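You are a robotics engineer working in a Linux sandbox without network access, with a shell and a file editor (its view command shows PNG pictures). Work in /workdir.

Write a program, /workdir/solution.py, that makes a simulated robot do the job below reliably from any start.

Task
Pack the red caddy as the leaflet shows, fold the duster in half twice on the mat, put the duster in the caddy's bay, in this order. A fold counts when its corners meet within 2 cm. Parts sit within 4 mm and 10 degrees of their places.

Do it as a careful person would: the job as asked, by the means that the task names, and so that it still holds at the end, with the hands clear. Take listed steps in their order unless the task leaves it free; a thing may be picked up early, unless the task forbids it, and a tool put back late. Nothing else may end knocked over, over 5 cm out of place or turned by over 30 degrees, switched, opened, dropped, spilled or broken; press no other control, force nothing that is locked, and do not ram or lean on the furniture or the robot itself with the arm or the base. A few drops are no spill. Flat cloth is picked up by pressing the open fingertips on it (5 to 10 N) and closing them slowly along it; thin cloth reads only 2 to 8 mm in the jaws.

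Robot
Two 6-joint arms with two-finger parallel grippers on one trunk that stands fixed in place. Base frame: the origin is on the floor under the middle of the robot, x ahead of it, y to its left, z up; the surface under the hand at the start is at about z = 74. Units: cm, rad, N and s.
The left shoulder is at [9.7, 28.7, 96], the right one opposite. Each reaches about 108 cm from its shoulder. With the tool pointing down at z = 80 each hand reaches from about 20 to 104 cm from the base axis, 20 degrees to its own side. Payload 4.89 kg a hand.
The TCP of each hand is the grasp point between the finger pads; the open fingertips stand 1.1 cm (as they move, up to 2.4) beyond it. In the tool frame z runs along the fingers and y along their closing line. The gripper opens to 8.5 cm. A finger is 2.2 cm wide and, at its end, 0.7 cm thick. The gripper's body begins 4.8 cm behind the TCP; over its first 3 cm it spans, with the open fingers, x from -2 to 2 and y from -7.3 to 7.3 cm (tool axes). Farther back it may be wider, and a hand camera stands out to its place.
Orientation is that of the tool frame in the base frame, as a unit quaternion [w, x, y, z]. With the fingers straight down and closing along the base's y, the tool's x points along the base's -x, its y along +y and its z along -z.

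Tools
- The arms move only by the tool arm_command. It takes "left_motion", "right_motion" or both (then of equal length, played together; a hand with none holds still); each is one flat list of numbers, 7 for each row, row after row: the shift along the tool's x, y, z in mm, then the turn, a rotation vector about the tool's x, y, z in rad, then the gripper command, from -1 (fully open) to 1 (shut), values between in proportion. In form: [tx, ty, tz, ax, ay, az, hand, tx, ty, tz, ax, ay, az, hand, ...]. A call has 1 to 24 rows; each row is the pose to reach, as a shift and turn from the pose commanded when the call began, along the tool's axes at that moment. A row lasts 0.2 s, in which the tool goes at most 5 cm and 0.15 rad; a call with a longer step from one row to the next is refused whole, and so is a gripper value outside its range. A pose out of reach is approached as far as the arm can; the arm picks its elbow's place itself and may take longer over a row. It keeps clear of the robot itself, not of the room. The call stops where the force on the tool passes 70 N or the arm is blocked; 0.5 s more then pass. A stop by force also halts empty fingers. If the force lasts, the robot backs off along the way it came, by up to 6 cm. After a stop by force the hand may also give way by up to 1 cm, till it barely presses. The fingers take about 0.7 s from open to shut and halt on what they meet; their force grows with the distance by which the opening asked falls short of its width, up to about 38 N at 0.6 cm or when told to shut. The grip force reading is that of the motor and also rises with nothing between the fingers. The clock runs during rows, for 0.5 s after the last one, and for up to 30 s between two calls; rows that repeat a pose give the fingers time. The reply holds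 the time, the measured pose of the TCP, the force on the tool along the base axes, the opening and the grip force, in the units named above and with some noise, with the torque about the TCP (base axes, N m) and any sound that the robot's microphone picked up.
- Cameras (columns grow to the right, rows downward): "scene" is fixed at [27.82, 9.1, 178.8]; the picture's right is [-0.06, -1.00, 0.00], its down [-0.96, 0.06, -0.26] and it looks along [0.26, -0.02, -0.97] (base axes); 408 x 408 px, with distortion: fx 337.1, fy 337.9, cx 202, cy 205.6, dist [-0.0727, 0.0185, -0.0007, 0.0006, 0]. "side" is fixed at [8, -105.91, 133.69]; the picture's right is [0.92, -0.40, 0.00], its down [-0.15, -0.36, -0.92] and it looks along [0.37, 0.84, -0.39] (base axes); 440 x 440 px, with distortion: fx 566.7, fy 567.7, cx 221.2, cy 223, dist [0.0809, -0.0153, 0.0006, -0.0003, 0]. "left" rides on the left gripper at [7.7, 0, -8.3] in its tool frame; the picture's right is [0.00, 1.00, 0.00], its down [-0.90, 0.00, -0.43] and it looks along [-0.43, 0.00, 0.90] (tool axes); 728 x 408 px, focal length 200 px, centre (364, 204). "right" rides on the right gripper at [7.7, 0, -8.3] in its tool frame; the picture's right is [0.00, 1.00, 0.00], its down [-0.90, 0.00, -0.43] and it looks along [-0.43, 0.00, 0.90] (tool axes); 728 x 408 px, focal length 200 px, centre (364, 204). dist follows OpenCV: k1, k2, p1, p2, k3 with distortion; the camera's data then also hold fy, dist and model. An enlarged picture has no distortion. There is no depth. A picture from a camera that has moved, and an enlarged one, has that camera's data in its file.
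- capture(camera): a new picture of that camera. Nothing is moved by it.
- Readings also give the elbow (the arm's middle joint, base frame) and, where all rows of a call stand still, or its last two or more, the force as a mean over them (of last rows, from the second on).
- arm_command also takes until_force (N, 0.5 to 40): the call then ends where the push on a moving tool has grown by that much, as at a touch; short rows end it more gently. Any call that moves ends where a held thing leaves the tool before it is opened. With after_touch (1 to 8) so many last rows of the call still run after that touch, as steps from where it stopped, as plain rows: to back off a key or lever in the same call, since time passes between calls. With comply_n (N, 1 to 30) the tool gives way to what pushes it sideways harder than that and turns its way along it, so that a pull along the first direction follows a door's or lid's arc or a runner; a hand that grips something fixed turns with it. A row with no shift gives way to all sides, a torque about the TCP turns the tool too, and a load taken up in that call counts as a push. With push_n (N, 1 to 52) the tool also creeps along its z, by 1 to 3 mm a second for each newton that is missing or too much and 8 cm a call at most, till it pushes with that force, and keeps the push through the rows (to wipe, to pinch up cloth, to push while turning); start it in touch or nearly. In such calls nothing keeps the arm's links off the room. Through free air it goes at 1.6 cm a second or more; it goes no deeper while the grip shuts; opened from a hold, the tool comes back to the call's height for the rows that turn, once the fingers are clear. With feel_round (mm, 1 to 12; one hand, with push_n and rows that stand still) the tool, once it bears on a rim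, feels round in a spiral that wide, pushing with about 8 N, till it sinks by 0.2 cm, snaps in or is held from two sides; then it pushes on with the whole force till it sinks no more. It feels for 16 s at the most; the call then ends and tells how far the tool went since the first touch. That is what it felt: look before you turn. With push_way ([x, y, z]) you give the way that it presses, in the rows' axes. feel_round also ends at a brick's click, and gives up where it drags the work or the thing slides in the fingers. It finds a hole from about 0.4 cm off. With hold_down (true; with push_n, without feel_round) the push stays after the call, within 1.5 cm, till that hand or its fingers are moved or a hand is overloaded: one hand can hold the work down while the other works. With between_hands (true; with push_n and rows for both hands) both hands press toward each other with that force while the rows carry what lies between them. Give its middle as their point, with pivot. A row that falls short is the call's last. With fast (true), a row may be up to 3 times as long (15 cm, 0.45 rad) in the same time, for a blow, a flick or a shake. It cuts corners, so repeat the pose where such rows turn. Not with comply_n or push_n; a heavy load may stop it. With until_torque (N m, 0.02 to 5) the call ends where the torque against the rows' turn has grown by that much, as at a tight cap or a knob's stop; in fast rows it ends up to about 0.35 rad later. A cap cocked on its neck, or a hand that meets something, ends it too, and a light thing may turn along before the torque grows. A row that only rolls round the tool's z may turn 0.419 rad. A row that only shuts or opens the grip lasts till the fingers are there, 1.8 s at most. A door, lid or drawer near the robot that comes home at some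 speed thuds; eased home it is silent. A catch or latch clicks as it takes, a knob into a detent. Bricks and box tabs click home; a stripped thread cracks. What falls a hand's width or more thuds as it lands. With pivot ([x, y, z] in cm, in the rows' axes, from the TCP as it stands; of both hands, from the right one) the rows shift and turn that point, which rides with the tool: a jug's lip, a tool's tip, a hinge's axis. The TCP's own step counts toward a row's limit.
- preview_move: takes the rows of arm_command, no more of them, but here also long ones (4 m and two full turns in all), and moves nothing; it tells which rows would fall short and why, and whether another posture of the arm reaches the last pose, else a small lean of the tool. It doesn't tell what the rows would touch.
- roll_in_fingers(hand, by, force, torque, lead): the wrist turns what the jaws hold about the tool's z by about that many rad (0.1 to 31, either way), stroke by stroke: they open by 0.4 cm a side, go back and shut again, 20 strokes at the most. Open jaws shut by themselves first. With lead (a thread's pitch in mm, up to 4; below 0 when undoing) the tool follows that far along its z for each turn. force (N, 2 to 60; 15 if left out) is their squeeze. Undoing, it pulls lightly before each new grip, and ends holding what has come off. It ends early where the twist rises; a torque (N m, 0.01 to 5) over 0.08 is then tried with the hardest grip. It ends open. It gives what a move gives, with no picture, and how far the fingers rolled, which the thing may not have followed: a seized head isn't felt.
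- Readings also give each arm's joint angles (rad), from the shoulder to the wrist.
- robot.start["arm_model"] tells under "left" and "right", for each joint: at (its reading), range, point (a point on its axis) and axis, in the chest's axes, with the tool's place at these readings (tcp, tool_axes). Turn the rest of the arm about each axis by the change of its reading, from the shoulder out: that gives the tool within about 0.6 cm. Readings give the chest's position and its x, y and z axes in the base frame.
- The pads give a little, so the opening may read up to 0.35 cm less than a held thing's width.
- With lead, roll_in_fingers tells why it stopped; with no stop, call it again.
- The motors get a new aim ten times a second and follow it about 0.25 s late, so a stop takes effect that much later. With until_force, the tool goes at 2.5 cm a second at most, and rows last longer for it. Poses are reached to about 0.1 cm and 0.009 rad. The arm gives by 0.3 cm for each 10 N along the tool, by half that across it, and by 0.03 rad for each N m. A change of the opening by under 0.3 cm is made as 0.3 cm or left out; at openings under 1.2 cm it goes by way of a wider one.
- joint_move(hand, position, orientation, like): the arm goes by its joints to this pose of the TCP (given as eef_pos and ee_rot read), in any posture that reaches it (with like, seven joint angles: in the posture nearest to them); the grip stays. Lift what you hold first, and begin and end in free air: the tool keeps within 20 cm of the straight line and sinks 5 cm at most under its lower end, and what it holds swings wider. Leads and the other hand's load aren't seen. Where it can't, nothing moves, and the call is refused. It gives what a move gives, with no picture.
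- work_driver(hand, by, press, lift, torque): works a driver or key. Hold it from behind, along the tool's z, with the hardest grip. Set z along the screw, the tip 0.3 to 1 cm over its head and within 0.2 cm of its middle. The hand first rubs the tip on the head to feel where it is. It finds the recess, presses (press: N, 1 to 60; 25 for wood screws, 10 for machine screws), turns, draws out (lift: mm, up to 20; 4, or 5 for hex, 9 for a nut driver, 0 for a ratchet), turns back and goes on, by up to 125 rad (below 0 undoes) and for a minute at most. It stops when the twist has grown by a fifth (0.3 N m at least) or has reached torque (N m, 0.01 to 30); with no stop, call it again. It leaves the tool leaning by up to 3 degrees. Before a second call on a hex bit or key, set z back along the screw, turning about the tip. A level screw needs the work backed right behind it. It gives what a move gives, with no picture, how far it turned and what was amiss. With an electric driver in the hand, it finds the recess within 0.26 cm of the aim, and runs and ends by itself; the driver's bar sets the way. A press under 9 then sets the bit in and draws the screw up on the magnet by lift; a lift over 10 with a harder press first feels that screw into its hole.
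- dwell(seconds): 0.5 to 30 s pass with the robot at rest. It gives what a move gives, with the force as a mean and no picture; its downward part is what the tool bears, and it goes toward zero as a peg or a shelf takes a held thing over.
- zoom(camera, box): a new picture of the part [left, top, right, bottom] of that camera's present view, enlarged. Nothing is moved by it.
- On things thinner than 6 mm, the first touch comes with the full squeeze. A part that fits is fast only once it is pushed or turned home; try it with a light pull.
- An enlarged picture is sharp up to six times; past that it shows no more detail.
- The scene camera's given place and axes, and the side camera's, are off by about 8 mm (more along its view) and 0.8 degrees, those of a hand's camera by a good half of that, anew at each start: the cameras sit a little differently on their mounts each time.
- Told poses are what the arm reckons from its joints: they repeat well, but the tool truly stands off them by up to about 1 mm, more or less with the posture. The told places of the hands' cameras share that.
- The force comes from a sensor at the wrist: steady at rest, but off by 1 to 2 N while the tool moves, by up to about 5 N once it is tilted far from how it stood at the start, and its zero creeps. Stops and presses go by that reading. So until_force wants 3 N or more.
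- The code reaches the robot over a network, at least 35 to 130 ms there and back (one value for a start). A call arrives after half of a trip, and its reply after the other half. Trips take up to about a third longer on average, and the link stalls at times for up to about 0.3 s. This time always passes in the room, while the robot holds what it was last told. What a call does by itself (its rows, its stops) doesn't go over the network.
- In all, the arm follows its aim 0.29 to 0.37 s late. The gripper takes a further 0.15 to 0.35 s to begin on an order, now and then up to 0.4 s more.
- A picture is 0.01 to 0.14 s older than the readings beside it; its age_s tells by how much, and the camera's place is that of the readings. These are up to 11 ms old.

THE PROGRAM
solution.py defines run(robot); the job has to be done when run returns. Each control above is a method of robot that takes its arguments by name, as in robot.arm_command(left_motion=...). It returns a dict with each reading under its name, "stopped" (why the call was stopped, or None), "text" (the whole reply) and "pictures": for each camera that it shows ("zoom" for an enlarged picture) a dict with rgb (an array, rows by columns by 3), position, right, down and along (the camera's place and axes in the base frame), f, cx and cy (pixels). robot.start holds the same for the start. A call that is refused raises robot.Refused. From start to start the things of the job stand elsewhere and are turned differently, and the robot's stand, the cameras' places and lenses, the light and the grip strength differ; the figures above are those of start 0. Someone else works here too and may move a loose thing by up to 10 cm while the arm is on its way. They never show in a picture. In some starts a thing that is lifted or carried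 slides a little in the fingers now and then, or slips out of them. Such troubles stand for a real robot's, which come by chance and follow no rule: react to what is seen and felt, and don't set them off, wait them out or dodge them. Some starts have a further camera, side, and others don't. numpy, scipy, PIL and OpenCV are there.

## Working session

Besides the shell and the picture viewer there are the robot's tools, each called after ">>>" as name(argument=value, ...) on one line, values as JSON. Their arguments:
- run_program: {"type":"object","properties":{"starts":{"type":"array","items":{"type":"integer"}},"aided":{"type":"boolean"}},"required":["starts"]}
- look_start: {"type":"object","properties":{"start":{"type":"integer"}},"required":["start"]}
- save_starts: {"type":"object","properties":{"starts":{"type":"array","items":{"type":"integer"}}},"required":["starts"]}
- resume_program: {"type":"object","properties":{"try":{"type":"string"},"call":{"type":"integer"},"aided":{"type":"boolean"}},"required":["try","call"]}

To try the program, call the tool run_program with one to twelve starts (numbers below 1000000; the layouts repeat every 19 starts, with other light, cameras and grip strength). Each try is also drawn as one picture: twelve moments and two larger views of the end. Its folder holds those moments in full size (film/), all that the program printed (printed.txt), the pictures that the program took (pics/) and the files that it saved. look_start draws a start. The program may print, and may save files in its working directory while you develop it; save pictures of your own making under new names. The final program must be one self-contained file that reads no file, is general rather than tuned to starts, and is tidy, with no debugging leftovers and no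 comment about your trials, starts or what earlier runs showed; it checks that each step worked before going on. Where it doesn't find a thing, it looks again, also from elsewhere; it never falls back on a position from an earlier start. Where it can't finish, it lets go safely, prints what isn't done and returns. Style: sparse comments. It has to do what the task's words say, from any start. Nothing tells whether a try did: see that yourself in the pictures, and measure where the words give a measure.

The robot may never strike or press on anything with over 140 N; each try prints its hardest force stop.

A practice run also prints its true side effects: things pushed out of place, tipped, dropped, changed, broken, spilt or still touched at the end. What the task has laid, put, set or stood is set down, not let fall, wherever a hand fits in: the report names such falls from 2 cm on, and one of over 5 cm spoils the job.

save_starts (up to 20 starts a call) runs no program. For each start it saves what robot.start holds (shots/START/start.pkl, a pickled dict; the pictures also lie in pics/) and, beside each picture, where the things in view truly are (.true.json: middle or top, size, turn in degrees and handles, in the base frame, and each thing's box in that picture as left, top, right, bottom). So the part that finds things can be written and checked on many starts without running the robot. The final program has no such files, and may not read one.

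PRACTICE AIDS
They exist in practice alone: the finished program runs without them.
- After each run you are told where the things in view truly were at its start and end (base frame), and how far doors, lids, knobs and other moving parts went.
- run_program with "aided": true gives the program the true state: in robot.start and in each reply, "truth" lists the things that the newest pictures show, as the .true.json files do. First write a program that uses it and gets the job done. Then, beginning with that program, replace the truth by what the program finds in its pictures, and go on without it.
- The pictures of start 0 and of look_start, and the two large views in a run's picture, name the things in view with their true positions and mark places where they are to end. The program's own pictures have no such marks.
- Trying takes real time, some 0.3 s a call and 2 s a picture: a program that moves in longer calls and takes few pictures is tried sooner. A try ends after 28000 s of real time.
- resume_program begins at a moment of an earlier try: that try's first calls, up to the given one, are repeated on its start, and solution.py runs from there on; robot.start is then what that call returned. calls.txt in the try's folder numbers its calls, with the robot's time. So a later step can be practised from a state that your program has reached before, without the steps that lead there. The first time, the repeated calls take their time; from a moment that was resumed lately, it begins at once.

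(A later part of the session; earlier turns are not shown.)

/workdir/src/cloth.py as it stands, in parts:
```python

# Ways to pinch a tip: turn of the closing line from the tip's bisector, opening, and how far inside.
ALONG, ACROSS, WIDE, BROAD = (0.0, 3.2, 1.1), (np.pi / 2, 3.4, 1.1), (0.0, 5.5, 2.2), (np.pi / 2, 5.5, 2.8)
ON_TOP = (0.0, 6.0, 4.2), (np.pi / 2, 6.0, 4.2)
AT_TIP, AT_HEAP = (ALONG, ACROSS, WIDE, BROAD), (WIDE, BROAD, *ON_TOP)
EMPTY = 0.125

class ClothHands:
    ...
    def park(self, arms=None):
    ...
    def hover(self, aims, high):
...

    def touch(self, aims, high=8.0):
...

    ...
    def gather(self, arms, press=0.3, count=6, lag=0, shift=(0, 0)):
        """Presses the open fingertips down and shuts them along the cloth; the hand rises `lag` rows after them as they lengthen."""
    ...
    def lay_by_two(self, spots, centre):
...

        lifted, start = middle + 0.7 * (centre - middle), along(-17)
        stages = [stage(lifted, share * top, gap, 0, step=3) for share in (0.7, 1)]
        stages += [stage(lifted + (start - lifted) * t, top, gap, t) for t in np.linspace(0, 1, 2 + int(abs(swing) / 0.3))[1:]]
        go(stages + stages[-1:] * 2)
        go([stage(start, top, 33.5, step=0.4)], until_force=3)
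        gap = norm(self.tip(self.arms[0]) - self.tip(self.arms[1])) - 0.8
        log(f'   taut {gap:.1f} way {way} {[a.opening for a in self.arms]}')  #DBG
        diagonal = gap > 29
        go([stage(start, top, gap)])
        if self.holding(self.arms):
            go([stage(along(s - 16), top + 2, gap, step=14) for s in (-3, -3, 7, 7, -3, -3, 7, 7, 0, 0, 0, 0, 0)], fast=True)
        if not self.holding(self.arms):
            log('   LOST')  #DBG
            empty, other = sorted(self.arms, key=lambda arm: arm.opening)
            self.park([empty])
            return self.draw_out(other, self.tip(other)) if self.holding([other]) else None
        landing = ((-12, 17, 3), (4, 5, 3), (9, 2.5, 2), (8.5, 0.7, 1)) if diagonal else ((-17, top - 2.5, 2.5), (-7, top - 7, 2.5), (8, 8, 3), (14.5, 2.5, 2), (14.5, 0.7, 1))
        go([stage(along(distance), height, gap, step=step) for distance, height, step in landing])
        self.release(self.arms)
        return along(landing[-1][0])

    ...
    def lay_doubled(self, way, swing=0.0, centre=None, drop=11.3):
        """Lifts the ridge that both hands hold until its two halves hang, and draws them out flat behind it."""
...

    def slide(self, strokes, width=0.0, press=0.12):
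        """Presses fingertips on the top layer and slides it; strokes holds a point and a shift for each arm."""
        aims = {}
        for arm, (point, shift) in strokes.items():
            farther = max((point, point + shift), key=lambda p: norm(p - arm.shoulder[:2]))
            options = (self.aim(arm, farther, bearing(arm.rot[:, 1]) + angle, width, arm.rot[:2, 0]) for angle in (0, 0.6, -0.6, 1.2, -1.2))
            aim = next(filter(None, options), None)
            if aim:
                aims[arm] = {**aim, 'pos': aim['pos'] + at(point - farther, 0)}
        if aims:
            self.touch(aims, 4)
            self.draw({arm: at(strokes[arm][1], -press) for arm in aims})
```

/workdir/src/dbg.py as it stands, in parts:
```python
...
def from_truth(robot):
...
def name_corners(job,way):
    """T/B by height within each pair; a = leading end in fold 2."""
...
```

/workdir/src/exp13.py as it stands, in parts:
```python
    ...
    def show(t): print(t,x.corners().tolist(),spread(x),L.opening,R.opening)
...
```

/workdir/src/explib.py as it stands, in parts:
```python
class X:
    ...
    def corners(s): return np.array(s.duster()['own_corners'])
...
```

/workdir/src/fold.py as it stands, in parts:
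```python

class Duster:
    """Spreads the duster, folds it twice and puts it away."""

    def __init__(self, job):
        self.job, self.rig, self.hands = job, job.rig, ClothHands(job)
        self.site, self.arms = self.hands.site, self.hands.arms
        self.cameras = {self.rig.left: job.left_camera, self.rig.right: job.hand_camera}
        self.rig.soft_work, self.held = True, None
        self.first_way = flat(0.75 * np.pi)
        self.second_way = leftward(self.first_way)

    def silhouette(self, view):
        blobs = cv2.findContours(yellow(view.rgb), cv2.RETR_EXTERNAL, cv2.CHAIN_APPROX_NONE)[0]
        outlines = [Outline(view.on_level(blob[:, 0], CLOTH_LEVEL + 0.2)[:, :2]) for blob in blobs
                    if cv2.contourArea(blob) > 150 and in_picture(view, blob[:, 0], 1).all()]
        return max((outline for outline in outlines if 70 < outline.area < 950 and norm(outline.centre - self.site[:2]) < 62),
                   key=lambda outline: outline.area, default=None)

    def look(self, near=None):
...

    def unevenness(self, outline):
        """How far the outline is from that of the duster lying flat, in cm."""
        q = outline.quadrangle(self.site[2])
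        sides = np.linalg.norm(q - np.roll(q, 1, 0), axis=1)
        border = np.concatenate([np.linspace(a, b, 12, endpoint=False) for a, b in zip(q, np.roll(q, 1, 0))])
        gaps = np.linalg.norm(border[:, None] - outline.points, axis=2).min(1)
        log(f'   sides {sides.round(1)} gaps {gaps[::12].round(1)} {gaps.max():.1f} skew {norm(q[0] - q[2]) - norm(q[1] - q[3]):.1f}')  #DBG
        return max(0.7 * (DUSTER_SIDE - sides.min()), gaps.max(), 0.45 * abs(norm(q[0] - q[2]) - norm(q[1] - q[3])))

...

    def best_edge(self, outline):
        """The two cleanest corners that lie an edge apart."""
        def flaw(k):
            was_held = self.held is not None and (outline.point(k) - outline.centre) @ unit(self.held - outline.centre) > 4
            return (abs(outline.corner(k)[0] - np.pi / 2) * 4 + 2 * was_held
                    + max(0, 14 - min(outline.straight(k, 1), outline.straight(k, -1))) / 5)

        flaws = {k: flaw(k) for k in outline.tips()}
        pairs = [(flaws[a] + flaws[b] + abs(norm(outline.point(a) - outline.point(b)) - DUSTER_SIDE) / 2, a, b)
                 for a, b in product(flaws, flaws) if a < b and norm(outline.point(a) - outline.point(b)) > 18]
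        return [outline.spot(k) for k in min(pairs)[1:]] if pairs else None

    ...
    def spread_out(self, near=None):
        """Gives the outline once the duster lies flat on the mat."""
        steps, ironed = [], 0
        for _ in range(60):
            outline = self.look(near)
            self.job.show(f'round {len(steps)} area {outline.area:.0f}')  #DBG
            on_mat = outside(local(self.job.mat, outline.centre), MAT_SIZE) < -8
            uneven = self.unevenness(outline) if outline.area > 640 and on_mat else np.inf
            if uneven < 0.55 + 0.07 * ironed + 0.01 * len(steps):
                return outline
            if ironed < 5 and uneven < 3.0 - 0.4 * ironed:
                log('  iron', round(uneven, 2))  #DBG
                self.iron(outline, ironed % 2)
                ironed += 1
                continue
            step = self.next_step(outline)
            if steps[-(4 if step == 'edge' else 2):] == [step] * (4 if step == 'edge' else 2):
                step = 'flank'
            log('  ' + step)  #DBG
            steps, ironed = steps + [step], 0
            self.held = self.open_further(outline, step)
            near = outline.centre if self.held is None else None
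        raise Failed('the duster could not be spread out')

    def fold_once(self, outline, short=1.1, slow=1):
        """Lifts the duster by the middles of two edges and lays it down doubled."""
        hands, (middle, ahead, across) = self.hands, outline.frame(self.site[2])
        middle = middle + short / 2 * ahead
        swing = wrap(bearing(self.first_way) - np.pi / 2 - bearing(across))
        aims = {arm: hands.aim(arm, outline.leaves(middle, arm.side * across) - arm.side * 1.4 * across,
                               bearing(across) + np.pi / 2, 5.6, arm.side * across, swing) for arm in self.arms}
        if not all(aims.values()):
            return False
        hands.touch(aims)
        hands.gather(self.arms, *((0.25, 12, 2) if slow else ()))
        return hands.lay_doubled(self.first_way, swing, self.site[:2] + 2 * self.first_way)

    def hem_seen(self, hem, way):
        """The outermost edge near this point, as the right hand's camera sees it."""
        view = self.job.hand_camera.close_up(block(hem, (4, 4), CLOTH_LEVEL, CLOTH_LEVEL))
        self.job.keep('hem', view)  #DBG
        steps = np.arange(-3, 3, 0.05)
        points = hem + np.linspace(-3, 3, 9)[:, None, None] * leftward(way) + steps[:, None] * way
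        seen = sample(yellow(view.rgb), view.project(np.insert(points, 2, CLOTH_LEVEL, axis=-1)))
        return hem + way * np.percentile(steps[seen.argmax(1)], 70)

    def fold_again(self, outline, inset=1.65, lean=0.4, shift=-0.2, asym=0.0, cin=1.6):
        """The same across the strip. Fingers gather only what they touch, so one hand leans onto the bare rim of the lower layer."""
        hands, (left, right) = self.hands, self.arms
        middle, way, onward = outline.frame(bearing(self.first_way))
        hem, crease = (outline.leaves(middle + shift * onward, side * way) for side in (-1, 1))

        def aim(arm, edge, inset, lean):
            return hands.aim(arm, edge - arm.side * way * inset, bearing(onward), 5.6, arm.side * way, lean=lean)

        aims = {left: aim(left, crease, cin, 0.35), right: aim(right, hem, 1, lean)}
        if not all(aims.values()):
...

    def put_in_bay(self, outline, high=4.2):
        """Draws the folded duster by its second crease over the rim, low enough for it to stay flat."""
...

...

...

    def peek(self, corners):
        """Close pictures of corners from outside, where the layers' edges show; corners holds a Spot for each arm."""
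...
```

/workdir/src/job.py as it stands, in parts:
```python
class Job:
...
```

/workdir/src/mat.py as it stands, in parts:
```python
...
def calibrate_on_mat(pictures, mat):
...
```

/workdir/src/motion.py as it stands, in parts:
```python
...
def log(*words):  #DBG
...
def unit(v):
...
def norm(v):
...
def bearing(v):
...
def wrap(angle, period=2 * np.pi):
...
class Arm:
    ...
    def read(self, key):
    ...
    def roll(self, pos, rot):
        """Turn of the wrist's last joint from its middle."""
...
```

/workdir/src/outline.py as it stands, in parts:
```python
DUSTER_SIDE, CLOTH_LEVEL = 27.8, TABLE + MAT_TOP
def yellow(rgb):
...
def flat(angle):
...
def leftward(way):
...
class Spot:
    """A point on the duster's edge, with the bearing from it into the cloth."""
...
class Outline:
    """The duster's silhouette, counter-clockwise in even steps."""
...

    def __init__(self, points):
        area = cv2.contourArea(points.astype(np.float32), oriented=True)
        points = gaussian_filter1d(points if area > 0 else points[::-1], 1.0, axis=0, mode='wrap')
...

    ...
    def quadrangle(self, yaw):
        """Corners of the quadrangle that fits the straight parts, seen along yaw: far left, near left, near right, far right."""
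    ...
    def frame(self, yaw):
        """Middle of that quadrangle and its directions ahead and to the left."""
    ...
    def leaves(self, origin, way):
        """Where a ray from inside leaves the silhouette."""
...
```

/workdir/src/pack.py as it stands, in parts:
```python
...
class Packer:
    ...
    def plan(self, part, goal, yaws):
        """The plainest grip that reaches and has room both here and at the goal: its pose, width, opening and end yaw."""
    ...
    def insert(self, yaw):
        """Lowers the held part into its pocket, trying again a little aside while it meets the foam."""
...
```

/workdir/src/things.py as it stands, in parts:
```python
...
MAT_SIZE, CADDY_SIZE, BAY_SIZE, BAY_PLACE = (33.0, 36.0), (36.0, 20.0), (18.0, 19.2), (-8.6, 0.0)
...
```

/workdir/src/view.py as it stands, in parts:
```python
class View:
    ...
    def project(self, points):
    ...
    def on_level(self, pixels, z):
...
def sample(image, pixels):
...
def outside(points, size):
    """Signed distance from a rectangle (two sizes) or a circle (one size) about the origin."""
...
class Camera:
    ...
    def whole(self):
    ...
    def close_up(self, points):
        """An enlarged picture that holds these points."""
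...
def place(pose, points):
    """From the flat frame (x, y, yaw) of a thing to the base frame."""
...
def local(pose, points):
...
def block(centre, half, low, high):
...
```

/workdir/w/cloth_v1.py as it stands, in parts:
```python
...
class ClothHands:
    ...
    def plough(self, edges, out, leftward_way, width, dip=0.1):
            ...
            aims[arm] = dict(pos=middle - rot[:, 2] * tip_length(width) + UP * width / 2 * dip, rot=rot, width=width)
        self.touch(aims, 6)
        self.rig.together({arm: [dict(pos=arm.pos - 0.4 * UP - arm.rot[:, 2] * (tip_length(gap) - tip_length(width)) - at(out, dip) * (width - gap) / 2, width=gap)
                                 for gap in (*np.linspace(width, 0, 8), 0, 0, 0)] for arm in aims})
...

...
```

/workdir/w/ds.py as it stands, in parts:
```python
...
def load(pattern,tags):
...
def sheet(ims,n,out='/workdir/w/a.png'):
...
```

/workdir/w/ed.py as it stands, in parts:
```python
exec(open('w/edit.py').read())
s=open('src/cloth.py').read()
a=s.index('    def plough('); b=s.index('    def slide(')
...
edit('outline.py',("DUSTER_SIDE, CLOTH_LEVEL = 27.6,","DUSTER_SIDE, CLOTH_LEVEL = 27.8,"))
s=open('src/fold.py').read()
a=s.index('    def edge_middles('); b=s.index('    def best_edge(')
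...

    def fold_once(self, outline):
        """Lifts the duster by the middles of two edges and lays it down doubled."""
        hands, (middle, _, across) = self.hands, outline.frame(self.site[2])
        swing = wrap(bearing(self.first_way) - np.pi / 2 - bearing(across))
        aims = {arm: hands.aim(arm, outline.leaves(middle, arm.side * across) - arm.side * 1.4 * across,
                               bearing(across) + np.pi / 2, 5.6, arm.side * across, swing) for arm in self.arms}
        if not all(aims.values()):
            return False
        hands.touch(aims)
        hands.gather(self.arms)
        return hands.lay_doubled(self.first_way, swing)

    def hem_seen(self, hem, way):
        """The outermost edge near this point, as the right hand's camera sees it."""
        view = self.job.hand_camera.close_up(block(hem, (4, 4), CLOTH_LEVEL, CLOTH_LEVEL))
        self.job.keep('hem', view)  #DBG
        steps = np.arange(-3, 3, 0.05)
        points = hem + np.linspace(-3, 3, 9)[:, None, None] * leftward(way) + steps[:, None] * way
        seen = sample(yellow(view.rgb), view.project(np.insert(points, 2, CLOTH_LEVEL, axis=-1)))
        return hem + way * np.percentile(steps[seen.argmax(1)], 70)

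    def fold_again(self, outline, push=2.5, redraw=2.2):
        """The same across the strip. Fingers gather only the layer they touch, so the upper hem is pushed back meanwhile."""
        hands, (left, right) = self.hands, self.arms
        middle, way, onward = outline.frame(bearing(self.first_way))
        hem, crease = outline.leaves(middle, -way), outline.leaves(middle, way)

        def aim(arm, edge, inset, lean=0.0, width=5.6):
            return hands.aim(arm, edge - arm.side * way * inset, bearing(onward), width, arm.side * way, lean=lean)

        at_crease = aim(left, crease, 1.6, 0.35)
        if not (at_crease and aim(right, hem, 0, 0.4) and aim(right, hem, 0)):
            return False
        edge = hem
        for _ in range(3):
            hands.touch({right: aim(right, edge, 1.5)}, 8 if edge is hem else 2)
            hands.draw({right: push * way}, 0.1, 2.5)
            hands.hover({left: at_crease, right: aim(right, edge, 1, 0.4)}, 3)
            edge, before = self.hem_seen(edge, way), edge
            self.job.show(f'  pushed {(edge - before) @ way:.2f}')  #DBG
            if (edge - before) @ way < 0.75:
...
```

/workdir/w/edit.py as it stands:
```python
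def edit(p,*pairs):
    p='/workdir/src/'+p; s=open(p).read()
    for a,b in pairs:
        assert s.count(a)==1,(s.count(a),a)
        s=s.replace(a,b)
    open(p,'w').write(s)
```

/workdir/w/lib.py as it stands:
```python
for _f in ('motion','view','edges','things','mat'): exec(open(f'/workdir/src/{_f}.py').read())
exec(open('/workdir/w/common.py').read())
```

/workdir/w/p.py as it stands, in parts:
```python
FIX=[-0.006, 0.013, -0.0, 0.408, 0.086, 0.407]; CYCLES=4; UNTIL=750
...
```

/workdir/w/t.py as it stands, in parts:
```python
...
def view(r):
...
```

View /workdir/w/a.png

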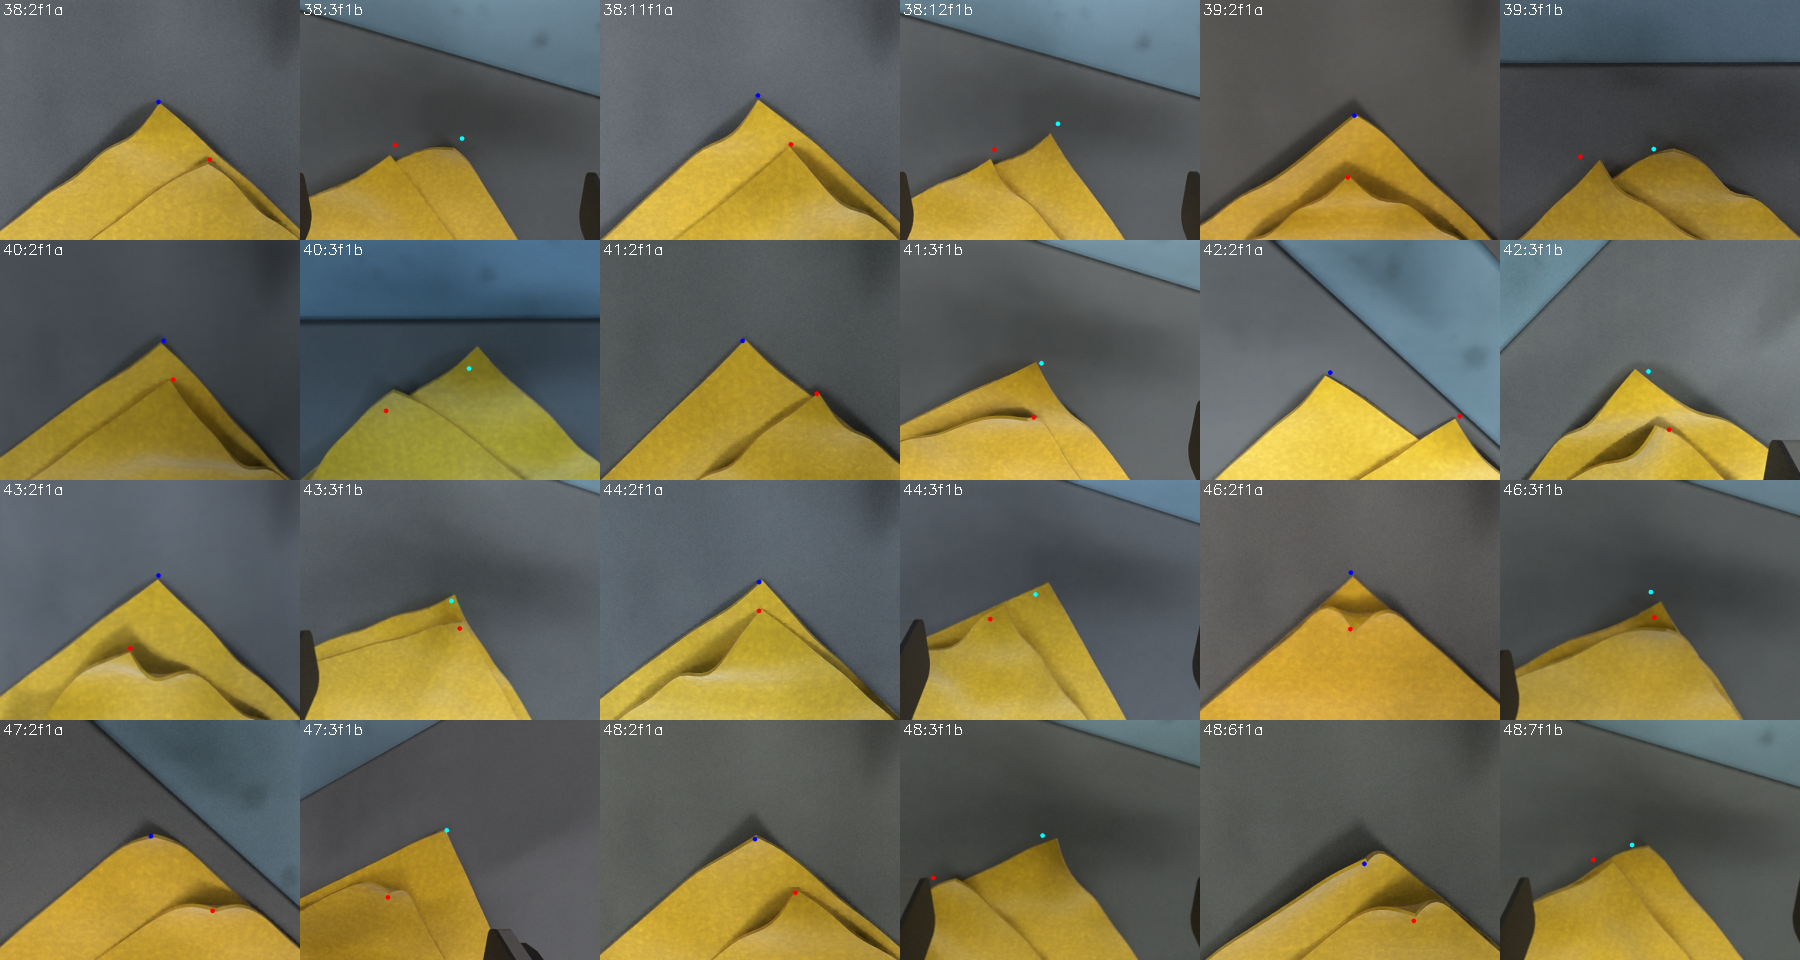

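```bash
cd /workdir; cat > w/st.py <<'E'
exec(open('w/ds.py').read())
R=load('110_*',['strip'])+load('109_*',['strip'])+load('095_*',['strip']); ims=[]
way=flat(0.75*np.pi)
for r in R:
    v=r['view']; o=Outline(r['outline']); m,w,on=o.frame(bearing(way))
    X,Y=np.meshgrid(np.arange(-16,16,0.06),np.arange(-9,3,0.06))
    P=m+X[...,None]*on+Y[...,None]*w; im=sample(v.rgb,v.project(np.insert(P,2,74.8,axis=-1)))
    g=im[...,:2].astype(np.float32).mean(2); ref=np.median(g[yellow(im)>0]); e=np.clip((g/ref-1)*500+150,0,255).astype(np.uint8); im=np.dstack([e]*3)
    for i,n in r['names'].items():
        d=r['c'][i,:2]-m; cv2.circle(im,(int((d@on+16)/0.06),int((d@w+9)/0.06)),3,(255,0,0) if n[0]=='T' else (0,0,255),-1)
    cv2.putText(im,r['id'][9:],(2,190),0,0.5,(255,255,0),1); ims.append(im)
sheet(ims,3)
E
python3 w/st.py
```

```text
(no output)
```

View /workdir/w/a.png

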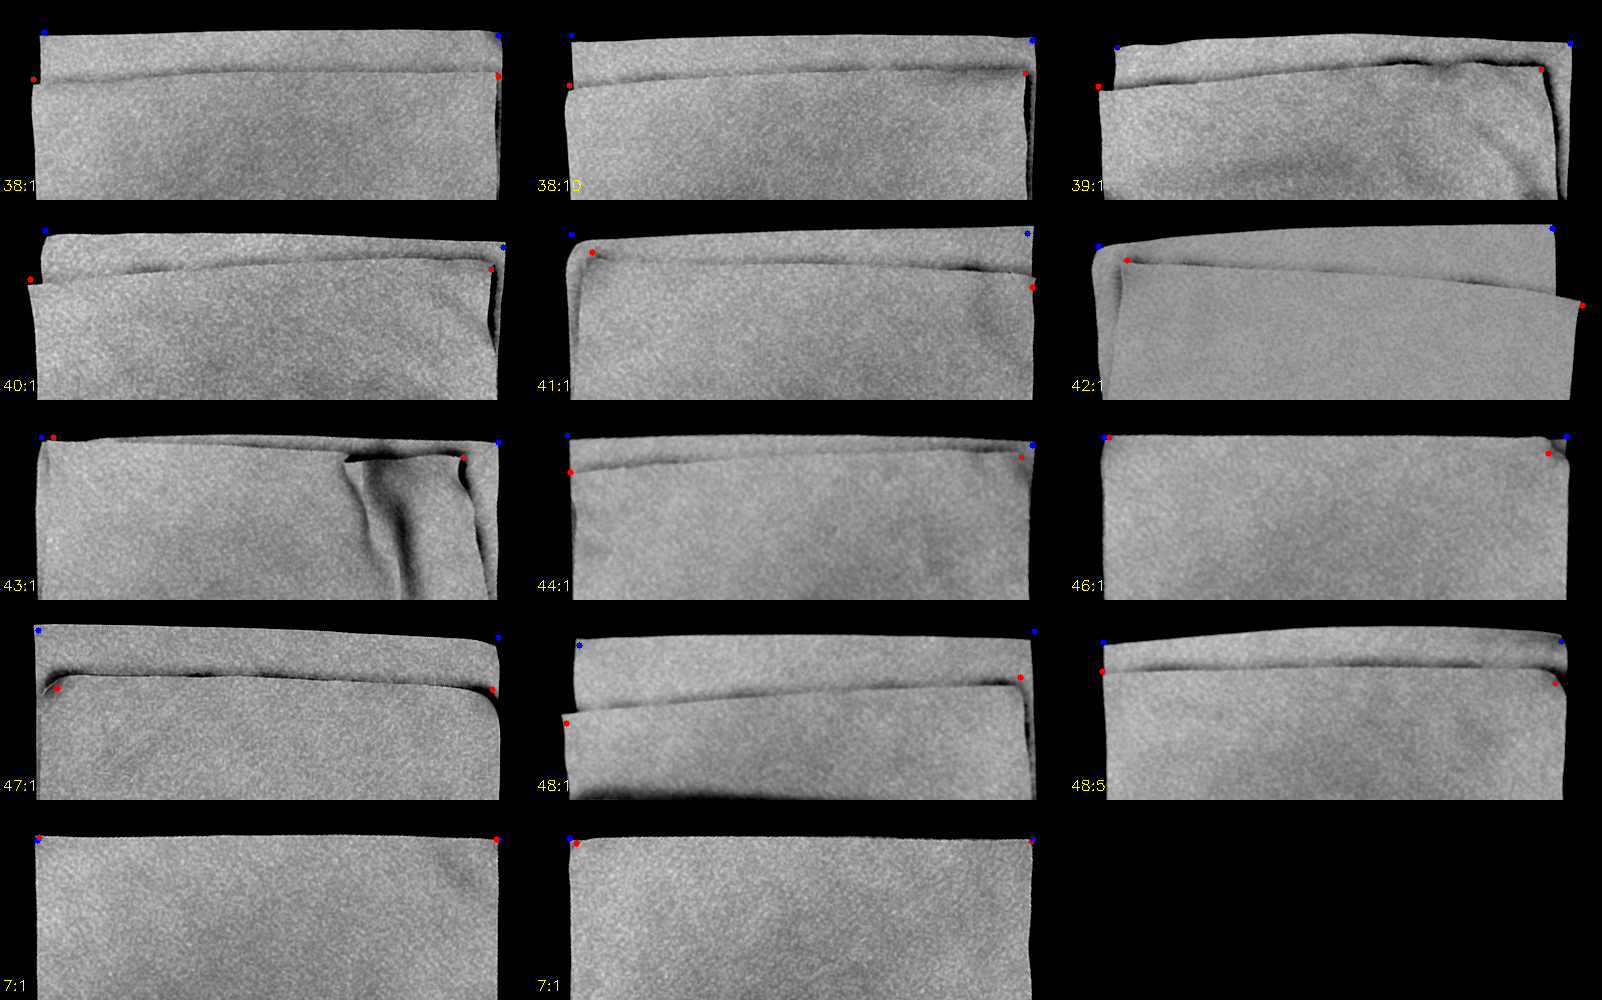

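```bash
cd /workdir; cat > w/pt.py <<'E'
import sys
exec(open('w/ds.py').read())
R=[r for p in sys.argv[1:] for r in load(p,['packet'])]; ims=[]
way=flat(0.75*np.pi)
for r in R:
    v=r['view']; o=Outline(r['outline']); m,w,on=o.frame(bearing(way))
    X,Y=np.meshgrid(np.arange(-10,9,0.06),np.arange(-10,9,0.06))
    P=m+X[...,None]*on+Y[...,None]*w; im=sample(v.rgb,v.project(np.insert(P,2,75.2,axis=-1)))
    g=im[...,:2].astype(np.float32).mean(2); ref=np.median(g[yellow(im)>0]); e=np.clip((g/ref-1)*400+170,0,255).astype(np.uint8); im=np.dstack([e]*3)
    for i,n in r['names'].items():
        d=r['c'][i,:2]-m; cv2.circle(im,(int((d@on+10)/0.06),int((d@w+10)/0.06)),3,{'Tb':(255,0,0),'Ta':(255,0,255),'Ba':(0,0,255),'Bb':(0,255,255)}[n],-1)
    cv2.putText(im,r['id'][:3]+r['id'][9:],(2,310),0,0.5,(255,255,0),1); ims.append(im)
sheet(ims,5)
E
python3 w/pt.py '110_*' '095_*'
```

```text
(no output)
```

View /workdir/w/a.png

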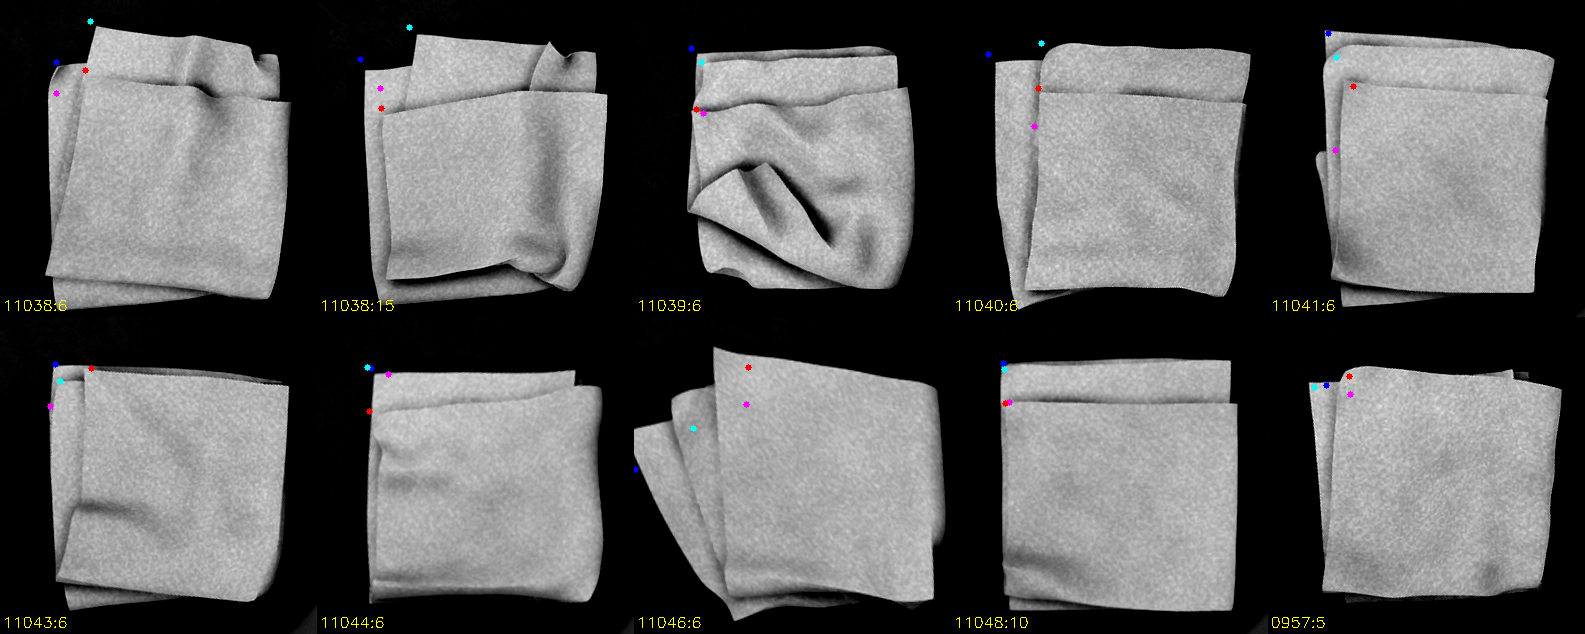

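```bash
cd /workdir; cat >> src/outline.py <<'E'


def top_layer_inset(view, start, end, level):
    """Along the side from start to end (cloth on its left): how far the top layer's edge lies inside the silhouette, at start, midway and at end."""
    along, pitch = unit(end - start), 0.06
    share, depth = np.linspace(0.08, 0.92, int(norm(end - start) / 0.15)), np.arange(-3, 8, pitch)
    points = start + share[:, None, None] * (end - start) + depth[:, None] * leftward(along)
    pixels = view.project(np.insert(points, 2, level, axis=-1))
    cloth = sample(yellow(view.rgb), pixels) > 0
    light = gaussian_filter1d(sample(view.rgb[..., :2].astype(np.float32).mean(2), pixels), 2.0, axis=0)
    rise = gaussian_filter1d(light, 1.5, axis=1, order=1) - gaussian_filter1d(light, 6.0, axis=1, order=1)
    rim = depth[cloth.argmax(1)]
    inside = cloth & (depth > rim[:, None] + 0.3)
    strength = np.clip(rise / (1.5 * np.median(np.abs(rise[cloth & (depth > rim[:, None] + 1.5)]))), -3, 3) * inside
    lines = np.array(list(product(np.arange(-1, 6, 0.08), np.arange(-4, 4.1, 0.2), (0, 0.2, 0.4, 0.6))))
    shape = np.stack([np.ones_like(share), share - 0.5, (2 * share - 1) ** 2])
    columns = np.clip(np.round((lines @ shape - depth[0]) / pitch).astype(int), 0, len(depth) - 1)
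    scores = strength[np.arange(len(share)), columns].mean(1)
    clear = scores > max(1.2, 0.7 * scores.max())
    if not clear.any():
        return np.zeros(3), scores.max()
    innermost = clear & (lines[:, 0] > lines[clear, 0].max() - 0.3)
    inset = lines[np.where(innermost, scores, 0).argmax()] @ shape - rim
    return np.array([np.median(part) for part in np.array_split(inset, 5)[::2]]), scores.max()
E
cat > w/ti.py <<'E'
import time
exec(open('w/ds.py').read())
way=flat(0.75*np.pi); on=leftward(way)
for r in load('1[01]?_*',['strip','packet'])+load('095_*',['strip','packet']):
    v=r['view']; o=Outline(r['outline']); q=o.quadrangle(bearing(way)); c={n:r['c'][i] for i,n in r['names'].items()}; t=time.time()
    if r['tag']=='strip':
        e,s=top_layer_inset(v,q[1],q[2],74.8); print(r['id'],'strip',e.round(1),'%.1f'%s,'truth %.1f %.1f'%((c['Ta']-c['Ba'])[:2]@way,(c['Tb']-c['Bb'])[:2]@way),'width %.1f %.1f'%(norm(q[0]-q[1]),norm(q[3]-q[2])),'%.2fs'%(time.time()-t))
    else:
        e,s=top_layer_inset(v,q[1],q[2],75.2); f,s2=top_layer_inset(v,q[2],q[3],75.2); P=np.array([p[:2] for p in c.values()])
        print(r['id'],'PACKET hem',e.round(1),'%.1f'%s,'truth %.1f'%(c['Tb'][:2]@way-(P@way).min()),' end',f.round(1),'%.1f'%s2,'truth %.1f'%(c['Tb'][:2]@on-(P@on).min()))
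E
python3 w/ti.py
```

```text
109_start7:1 strip [0. 0. 0.] 0.6 truth -0.0 -0.2 width 14.2 13.9 0.08s
110_start38:1 strip [2.6 2.6 2.9] 2.8 truth 2.5 2.8 width 15.0 14.1 0.05s
110_start38:6 PACKET hem [3.1 3.  0.9] 1.7 truth 3.0  end [2.  1.3 0.2] 1.2 truth 1.8
110_start38:10 strip [2.2 2.4 2.6] 2.9 truth 2.0 3.0 width 14.3 13.7 0.04s
110_start38:15 PACKET hem [2.4 3.6 2.9] 2.5 truth 4.9  end [1.2 1.2 1.4] 1.8 truth 1.3
110_start39:1 strip [1.7 2.3 2.7] 2.7 truth 1.5 2.3 width 14.1 13.8 0.04s
110_start39:6 PACKET hem [0.7 0.7 0.6] 3.0 truth 3.7  end [0. 0. 0.] 0.9 truth -0.0
110_start40:1 strip [1.3 2.  2.7] 2.7 truth 1.3 2.9 width 13.6 14.6 0.04s
110_start40:6 PACKET hem [3.2 3.  2.1] 2.5 truth 2.7  end [2.9 2.5 1.6] 2.7 truth 3.0
110_start41:1 strip [2.7 2.2 1.7] 2.6 truth 3.2 1.0 width 15.5 13.8 0.04s
110_start41:6 PACKET hem [2.9 3.1 3.1] 2.7 truth 3.1  end [1.3 1.3 0.9] 1.4 truth 1.7
110_start42:1 strip [3.9 2.8 1.8] 3.0 truth 4.5 0.8 width 15.9 13.9 0.04s
110_start43:1 strip [1.1 2.2 3.3] 1.4 truth 0.8 -0.0 width 13.6 14.2 0.06s
110_start43:6 PACKET hem [0.4 0.5 0.3] 2.2 truth 0.3  end [2.1 2.  1.6] 1.8 truth 2.5
110_start44:1 strip [1.  1.3 1.8] 2.9 truth 0.7 2.2 width 13.8 14.2 0.04s
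110_start44:6 PACKET hem [1.5 1.9 2.3] 2.4 truth 2.6  end [0. 0. 0.] 1.1 truth 0.0
110_start46:1 strip [0. 0. 0.] 0.8 truth 1.1 0.0 width 14.0 14.2 0.04s
110_start46:6 PACKET hem [0. 0. 0.] 0.8 truth 0.0  end [2.8 4.5 2. ] 2.8 truth 5.5
110_start47:1 strip [3.  3.1 3.2] 3.0 truth 3.1 3.5 width 13.7 15.7 0.04s
110_start48:1 strip [3.1 3.7 4.4] 2.9 truth 2.8 4.7 width 14.2 14.2 0.04s
110_start48:5 strip [2.6 2.6 2.2] 3.0 truth 2.5 1.8 width 15.9 14.1 0.05s
110_start48:10 PACKET hem [2.8 2.7 2.5] 3.0 truth 2.4  end [0. 0. 0.] 0.8 truth 0.1
095_start7:1 strip [0. 0. 0.] 0.6 truth 0.1 0.3 width 13.9 14.0 0.04s
095_start7:5 PACKET hem [0. 0. 0.] 0.7 truth 0.0  end [1.7 0.9 0.3] 1.8 truth 2.1
```

```bash
cd /workdir; cp src/fold.py w/fold_v3.py; cp src/cloth.py w/cloth_v3.py; python3 - <<'E'
exec(open('w/edit.py').read())
edit('outline.py',("    def __init__(self, points):\n        area =","    def __init__(self, points, view=None):\n        self.view = view\n        area ="),
 ("    clear = scores > max(1.2, 0.7 * scores.max())\n    if not clear.any():\n        return np.zeros(3), scores.max()","    clear = scores > max(1.35, 0.7 * scores.max())\n    if not clear.any():\n        return np.zeros(3)"),
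 ("np.array_split(inset, 5)[::2]]), scores.max()","np.array_split(inset, 5)[::2]])"),
 ("at start, midway and at end.","near start, midway and near end."))
edit('cloth.py',('''# Ways to pinch a tip: turn of the closing line from the tip's bisector, opening, and how far inside.
ALONG, ACROSS, WIDE, BROAD = (0.0, 3.2, 1.1), (np.pi / 2, 3.4, 1.1), (0.0, 5.5, 2.2), (np.pi / 2, 5.5, 2.8)
ON_TOP = (0.0, 6.0, 4.2), (np.pi / 2, 6.0, 4.2)
AT_TIP, AT_HEAP = (ALONG, ACROSS, WIDE, BROAD), (WIDE, BROAD, *ON_TOP)
''','''# Ways to pinch: turn of the closing line from the tip's bisector, opening, and how far inside. A tip shut in the jaws stays crimped.
ACROSS, BROAD, WIDE = (np.pi / 2, 4.2, 1.8), (np.pi / 2, 5.5, 2.8), (0.0, 5.5, 2.2)
ON_TOP = (np.pi / 2, 6.0, 4.2), (0.0, 6.0, 5.2)
AT_TIP, AT_HEAP = (ACROSS, BROAD, *ON_TOP), (BROAD, *ON_TOP, WIDE)
'''),
 ("(14.5, 2.5, 2), (14.5, 0.7, 1))","(14.3, 2.8, 2), (13.2, 0.7, 0.8))"),
 ("diagonal = gap > 29","diagonal = gap > 28.3"),
 ("def slide(self, strokes, width=0.0, press=0.12):","def slide(self, strokes, press=0.08):"),
 ("bearing(arm.rot[:, 1]) + angle, width, arm.rot[:2, 0])","bearing(arm.rot[:, 1]) + angle, 0.0, arm.rot[:2, 0])"),
 ("            self.touch(aims, 4)\n","            self.touch(aims, 6)\n"))
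s=open('src/fold.py').read()
def cut(a,b,new):
    global s
    i=s.index(a); j=s.index(b,i) if b else len(s); s=s[:i]+new+s[j:]
s=s.replace("        self.cameras = {self.rig.left: job.left_camera, self.rig.right: job.hand_camera}\n","")
s=s.replace("CLOTH_LEVEL + 0.2)[:, :2]) for blob","CLOTH_LEVEL + 0.2)[:, :2], view) for blob")
cut("    def unevenness(","    def best_edge(",'''    def look_closely(self, near=None):
        outline = self.look(near)
        around = outline.centre + 1.3 * (outline.points - outline.centre)
        return self.silhouette(self.job.scene.close_up(np.insert(around, 2, CLOTH_LEVEL, axis=1))) or outline

    def unevenness(self, outline):
        """How far the sides and how far the tips are from those of the duster lying flat, in cm."""
        q = outline.quadrangle(self.site[2])
        sides = np.linalg.norm(q - np.roll(q, 1, 0), axis=1)
        border = np.array([np.linspace(a, b, 10, endpoint=False) for a, b in zip(q, np.roll(q, 1, 0))])
        gaps = np.linalg.norm(border[:, :, None] - outline.points, axis=-1).min(-1)
        log(f'   sides {sides.round(1)} gaps {gaps[:, 0].round(1)} {gaps[:, 2:9].max():.1f} skew {norm(q[0] - q[2]) - norm(q[1] - q[3]):.1f}')  #DBG
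        skew = abs(norm(q[0] - q[2]) - norm(q[1] - q[3]))
        return max(0.7 * (DUSTER_SIDE - sides.min()), gaps[:, 2:9].max(), 0.45 * skew), gaps[:, 0].max()

    def iron(self, outline, unroll):
        """Draws the corners out square. A tip tucked under is rolled out by shifting the whole duster away from it."""
        middle, ahead, _ = outline.frame(self.site[2])
        q, outs = outline.quadrangle(self.site[2]), [flat(bearing(ahead) + np.pi / 4 + k * np.pi / 2) for k in range(4)]
        tips = [outline.leaves(corner - 5 * out, out) for corner, out in zip(q, outs)]
        gaps = [(corner - tip) @ out for corner, tip, out in zip(q, tips, outs)]
        missing = [max(0, DUSTER_SIDE / np.sqrt(2) - (tip - middle) @ out) for tip, out in zip(tips, outs)]

        def stroke(pair, plan):
            self.hands.iron({arm: (Spot(tips[k] - inset * outs[k], bearing(-outs[k])), tips[k] + (run - inset) * outs[k], press)
                             for arm, k in zip(self.arms, (pair, pair + 2)) for inset, run, press in [plan(k)]})

        worst = int(np.argmax(gaps))
        shift = 2 * gaps[worst] + 0.5
        if unroll and gaps[worst] > 0.7 and outside(local(self.job.mat, q - shift * outs[worst]), MAT_SIZE).max() < 3:
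            log('   unroll', worst, gaps[worst])  #DBG
            return stroke(worst % 2, lambda k: (gaps[k] + 0.65, -shift, 0.0) if k == worst else (2.5, shift + 0.4, 0.1))
        for pair in sorted((0, 1), key=lambda k: sum(missing[k::2])):
            if max(missing[pair::2]) >= min(0.6, max(missing)):
                stroke(pair, lambda k: (1.3, 1.3 + missing[k], 0.0))

''')
cut("            uneven = self.unevenness","            step = self.next_step",'''            bent, blunt = self.unevenness(outline) if outline.area > 640 and on_mat else (np.inf, np.inf)
            if max(bent, blunt) < 0.6 + 0.1 * ironed:
                return outline
            if ironed < 3 and bent < 3.0 - 0.6 * ironed:
                log('  iron', round(bent, 1), round(blunt, 1))  #DBG
                self.iron(outline, ironed == 1)
                ironed += 1
                continue
            if bent < 0.6 + 0.04 * len(steps) and blunt < 1.3 + 0.08 * len(steps):
                return outline
''')
s=s.replace("for _ in range(60):\n            outline = self.look(near)","for _ in range(45):\n            outline = self.look(near)")
cut("    def fold_once(","    def hem_seen(",'''    def fold_once(self, outline):
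        """Lifts the duster by the middles of two edges and lays it down doubled, the upper half a little short."""
        hands, (middle, ahead, across) = self.hands, outline.frame(self.site[2])
        middle = middle + 0.65 * RIM * ahead
        swing = wrap(bearing(self.first_way) - np.pi / 2 - bearing(across))
        aims = {arm: hands.aim(arm, outline.leaves(middle, arm.side * across) - arm.side * 1.4 * across,
                               bearing(across) + np.pi / 2, 5.6, arm.side * across, swing) for arm in self.arms}
        if not all(aims.values()):
            return False
        hands.touch(aims)
        hands.gather(self.arms, 0.25, 12, 2)
        return hands.lay_doubled(self.first_way, swing, self.site[:2] + 2 * self.first_way)

    def even_hems(self):
        """Slides the upper half until it leaves an even rim of the lower half bare; gives the strip's outline, or None."""
        for attempt in range(6):
            strip = self.look_closely()
            q, (middle, way, onward) = strip.quadrangle(bearing(self.first_way)), strip.frame(bearing(self.first_way))
            self.job.keep('strip', strip.view, names=self.job.names, outline=strip.points)  #DBG
            if not (340 < strip.area < 470 and 25.5 < norm(q[0] + q[1] - q[2] - q[3]) / 2 < 30.5):
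                return self.job.show(f'  STRIP bad {strip.area:.0f}')
            bare = top_layer_inset(strip.view, q[1], q[2], CLOTH_LEVEL + 0.3)
            if not bare.any():
                widths = [norm(strip.leaves(middle + x * onward, way) - strip.leaves(middle + x * onward, -way)) for x in (9.3, 0, -9.3)]
                bare = np.minimum(0, DUSTER_SIDE - 2 * np.array(widths))
            self.job.show(f'  STRIP {strip.area:.0f} bare {bare.round(1)}')  #DBG
            excess = bare - RIM
            if np.abs(excess[::2]).max() < 0.3 + 0.06 * attempt and abs(excess[1]) < 0.25 + 0.03 * attempt:
                return strip
            mean, slope, strokes = (excess.sum() + excess[1]) / 4, (excess[0] - excess[2]) / 18.6, {}
            for arm in self.arms:
                x = -arm.side * 10.0
                pull = mean + slope * x
                from_crease = 10.5 if pull > -0.2 else 5.0
                point = strip.leaves(middle + x * onward, way) - (from_crease - max(0, pull) / 2) * way
                strokes[arm] = point, 1.1 * (-pull * way - slope * from_crease * onward)
            self.hands.slide(strokes)
        return None

''')
cut("    def fold_again(","    def put_in_bay(",'''    def hem_lengths(self, way):
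        """How far the hem reaches from the right hand's fingertips to either side."""
        view, tip = self.job.hand_camera.whole(), self.hands.tip(self.rig.right)[:2]
        self.job.keep('ends', view, tip=tip, way=way)  #DBG
        points = view.on_level(np.argwhere(yellow(view.rgb))[:, ::-1], CLOTH_LEVEL + 0.2)[:, :2] - tip
        along = points[(np.abs(points @ way) < 2.5) & (np.linalg.norm(points, axis=1) < 17)] @ leftward(way)
        return np.array([along.max(initial=0), -along.min(initial=0)])

    def fold_again(self, strip):
        """The same across the strip. Fingers gather only what they touch, so one hand leans onto the bare rim."""
        hands, (left, right) = self.hands, self.arms
        middle, way, onward = strip.frame(bearing(self.first_way))
        hem, crease = (strip.leaves(middle, side * way) for side in (-1, 1))

        def aim(arm, edge, inset, lean):
            return hands.aim(arm, edge - arm.side * way * inset, bearing(onward), 5.6, arm.side * way, lean=lean)

        aims = {left: aim(left, crease, 1.6, 0.35), right: aim(right, hem, 1, 0.4)}
        if not all(aims.values()):
            return False
        hands.hover(aims, 8)
        hands.hover(aims, 3)
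        aims[right] = aim(right, self.hem_seen(hem, way), 1.55, 0.4) or aims[right]
        hands.touch(aims, 3)
        log('  before', self.hem_lengths(way).round(1))  #DBG
        hands.gather(self.arms, 0.25, 12, 2, 2.8 * onward)
        lengths = self.hem_lengths(way)
        self.job.show(f'  gathered {[a.opening for a in self.arms]} {lengths.round(1)}')  #DBG
        return hands.lay_doubled(onward, 0, self.site[:2] + 5 * onward)

    def top_tip(self, packet, way):
        """The outermost corner on the packet's open sides, and how far inside it the top layer's tip lies."""
        q, level = packet.quadrangle(bearing(way)), self.hands.level(packet.centre) + 0.7
        hem, end = top_layer_inset(packet.view, q[1], q[2], level), top_layer_inset(packet.view, q[2], q[3], level)
        _, way, onward = packet.frame(bearing(way))
        near = packet.points[np.linalg.norm(packet.points - q[2], axis=1) < 6]
        corner = q[2] if len(near) == 0 else (near @ way).min() * way + (near @ onward).min() * onward
        log('   insets', hem.round(1), end.round(1), 'size', np.ptp(packet.points @ way).round(1), np.ptp(packet.points @ onward).round(1))  #DBG
        return corner, max(0, 1.25 * hem[2] - 0.25 * hem[0]) * way + max(0, 1.25 * end[0] - 0.25 * end[2]) * onward

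    def even_corners(self):
        """Draws the top layer's tip out to the others; gives the packet's outline and the gap that is left."""
        inward = unit(self.first_way + self.second_way)
        for attempt in range(4):
            packet = self.look_closely()
            self.job.keep('packet', packet.view, names=self.job.names, outline=packet.points)  #DBG
            corner, gap = self.top_tip(packet, self.first_way)
            self.job.show(f'  PACKET {packet.area:.0f} gap {norm(gap):.1f}')  #DBG
            if not 160 < packet.area < 235:
                return packet, np.inf
            if attempt == 3 or not 1.15 < norm(gap) < 4:
                return packet, norm(gap)
            self.hands.slide({self.rig.left: (corner + gap + 2 * inward, -unit(gap) * min(1.6, norm(gap) - 0.5))}, 0.03)

''')
cut("    def peek(",None,'''    def fold(self, near):
        """Gives the folded duster's outline and the gap between its corners."""
        outline = self.spread_out(near)
        self.job.name_corners(self, outline)  #DBG
        self.held = None
        strip = self.fold_once(outline) and self.even_hems()
        return self.even_corners() if strip and self.fold_again(strip) else (None, np.inf)
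''')
s=s.replace("\n\nclass Duster:","\n\nRIM = 1.0\n\n\nclass Duster:",1)
open('src/fold.py','w').write(s)
E
cat >> src/dbg.py <<'E'
def _name_corners(job,d,o):
    c=job.corners(); job.names=job.frame=None
    if c is None: return log('FLAT')
    l=local(np.r_[o.centre,d.site[2]],c); s=[norm(c[i,:2]-c[(i+1)%4,:2]) for i in range(4)]
    names={i:('T' if l[i,0]>0 else 'B')+('b' if l[i,1]>0 else 'a') for i in range(4)}
    if len(set(names.values()))<4: names=dict(enumerate(('Ta','Tb','Ba','Bb')))
    log('FLAT',list(names.values()),np.round(s,1),'diag %.1f %.1f'%(norm(c[0,:2]-c[2,:2]),norm(c[1,:2]-c[3,:2])),'z',(c[:,2]-74.6).round(1),'t',job.rig.reply['clock'])
    job.names=names; job.frame=(d.site[:2],-d.second_way,-d.first_way,names)
Job.name_corners=_name_corners; Job.names=None
E
cat > src/e36.py <<'E'

def run(robot):
    job=from_truth(robot); job.hand_camera.fix=np.array(FIX); d=Duster(job); d.hands.park()
    job.scene.fix=calibrate_on_mat([job.scene.close_up(place(job.mat,block((0,0),(22,24),74,76))).picture],job.mat)
    if NAMES:
        job.names=dict(enumerate(NAMES)); job.frame=(d.site[:2],-d.second_way,-d.first_way,job.names)
        strip=d.even_hems(); strip and d.fold_again(strip) and d.even_corners()
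    else: d.fold(None)
E
grep -n "FLAT\|FOLD1" runs/110_start48/log.txt | cut -c1-120; awk '$2>560 && $2<572' runs/110_start48/calls.txt
```

```text
175:FLAT {0: 'Tb', 1: 'Ta', 2: 'Ba', 3: 'Bb'} [27.4 27.6 27.5 27.5] diag 38.9 38.9 z [0.6 0.  0.  0.9]
180:FOLD1 400 t567 Ba(-13.4,5.6,0.8) Bb(13.9,5.2,0.1) Ta(-12.6,2.9,0.3) Tb(14.6,0.5,0.9) [2.9, 4.8]
212:FLAT {0: 'Ba', 1: 'Ta', 2: 'Tb', 3: 'Bb'} [26.8 27.3 27.4 27.1] diag 38.7 38.1 z [-0.5  1.2  0.2 -0.2]
217:FOLD1 415 t850 Ba(-12.6,6.1,1.2) Bb(14.8,5.1,0.6) Ta(-12.3,3.6,1.5) Tb(14.9,3.4,0.5) [1.8, 2.6]
302 560.9 s arm_command
303 562.9 s arm_command
304 567.0 s arm_command
305 567.0 s zoom
306 567.1 s zoom
307 571.1 s arm_command
308 571.2 s zoom
309 571.2 s zoom
```

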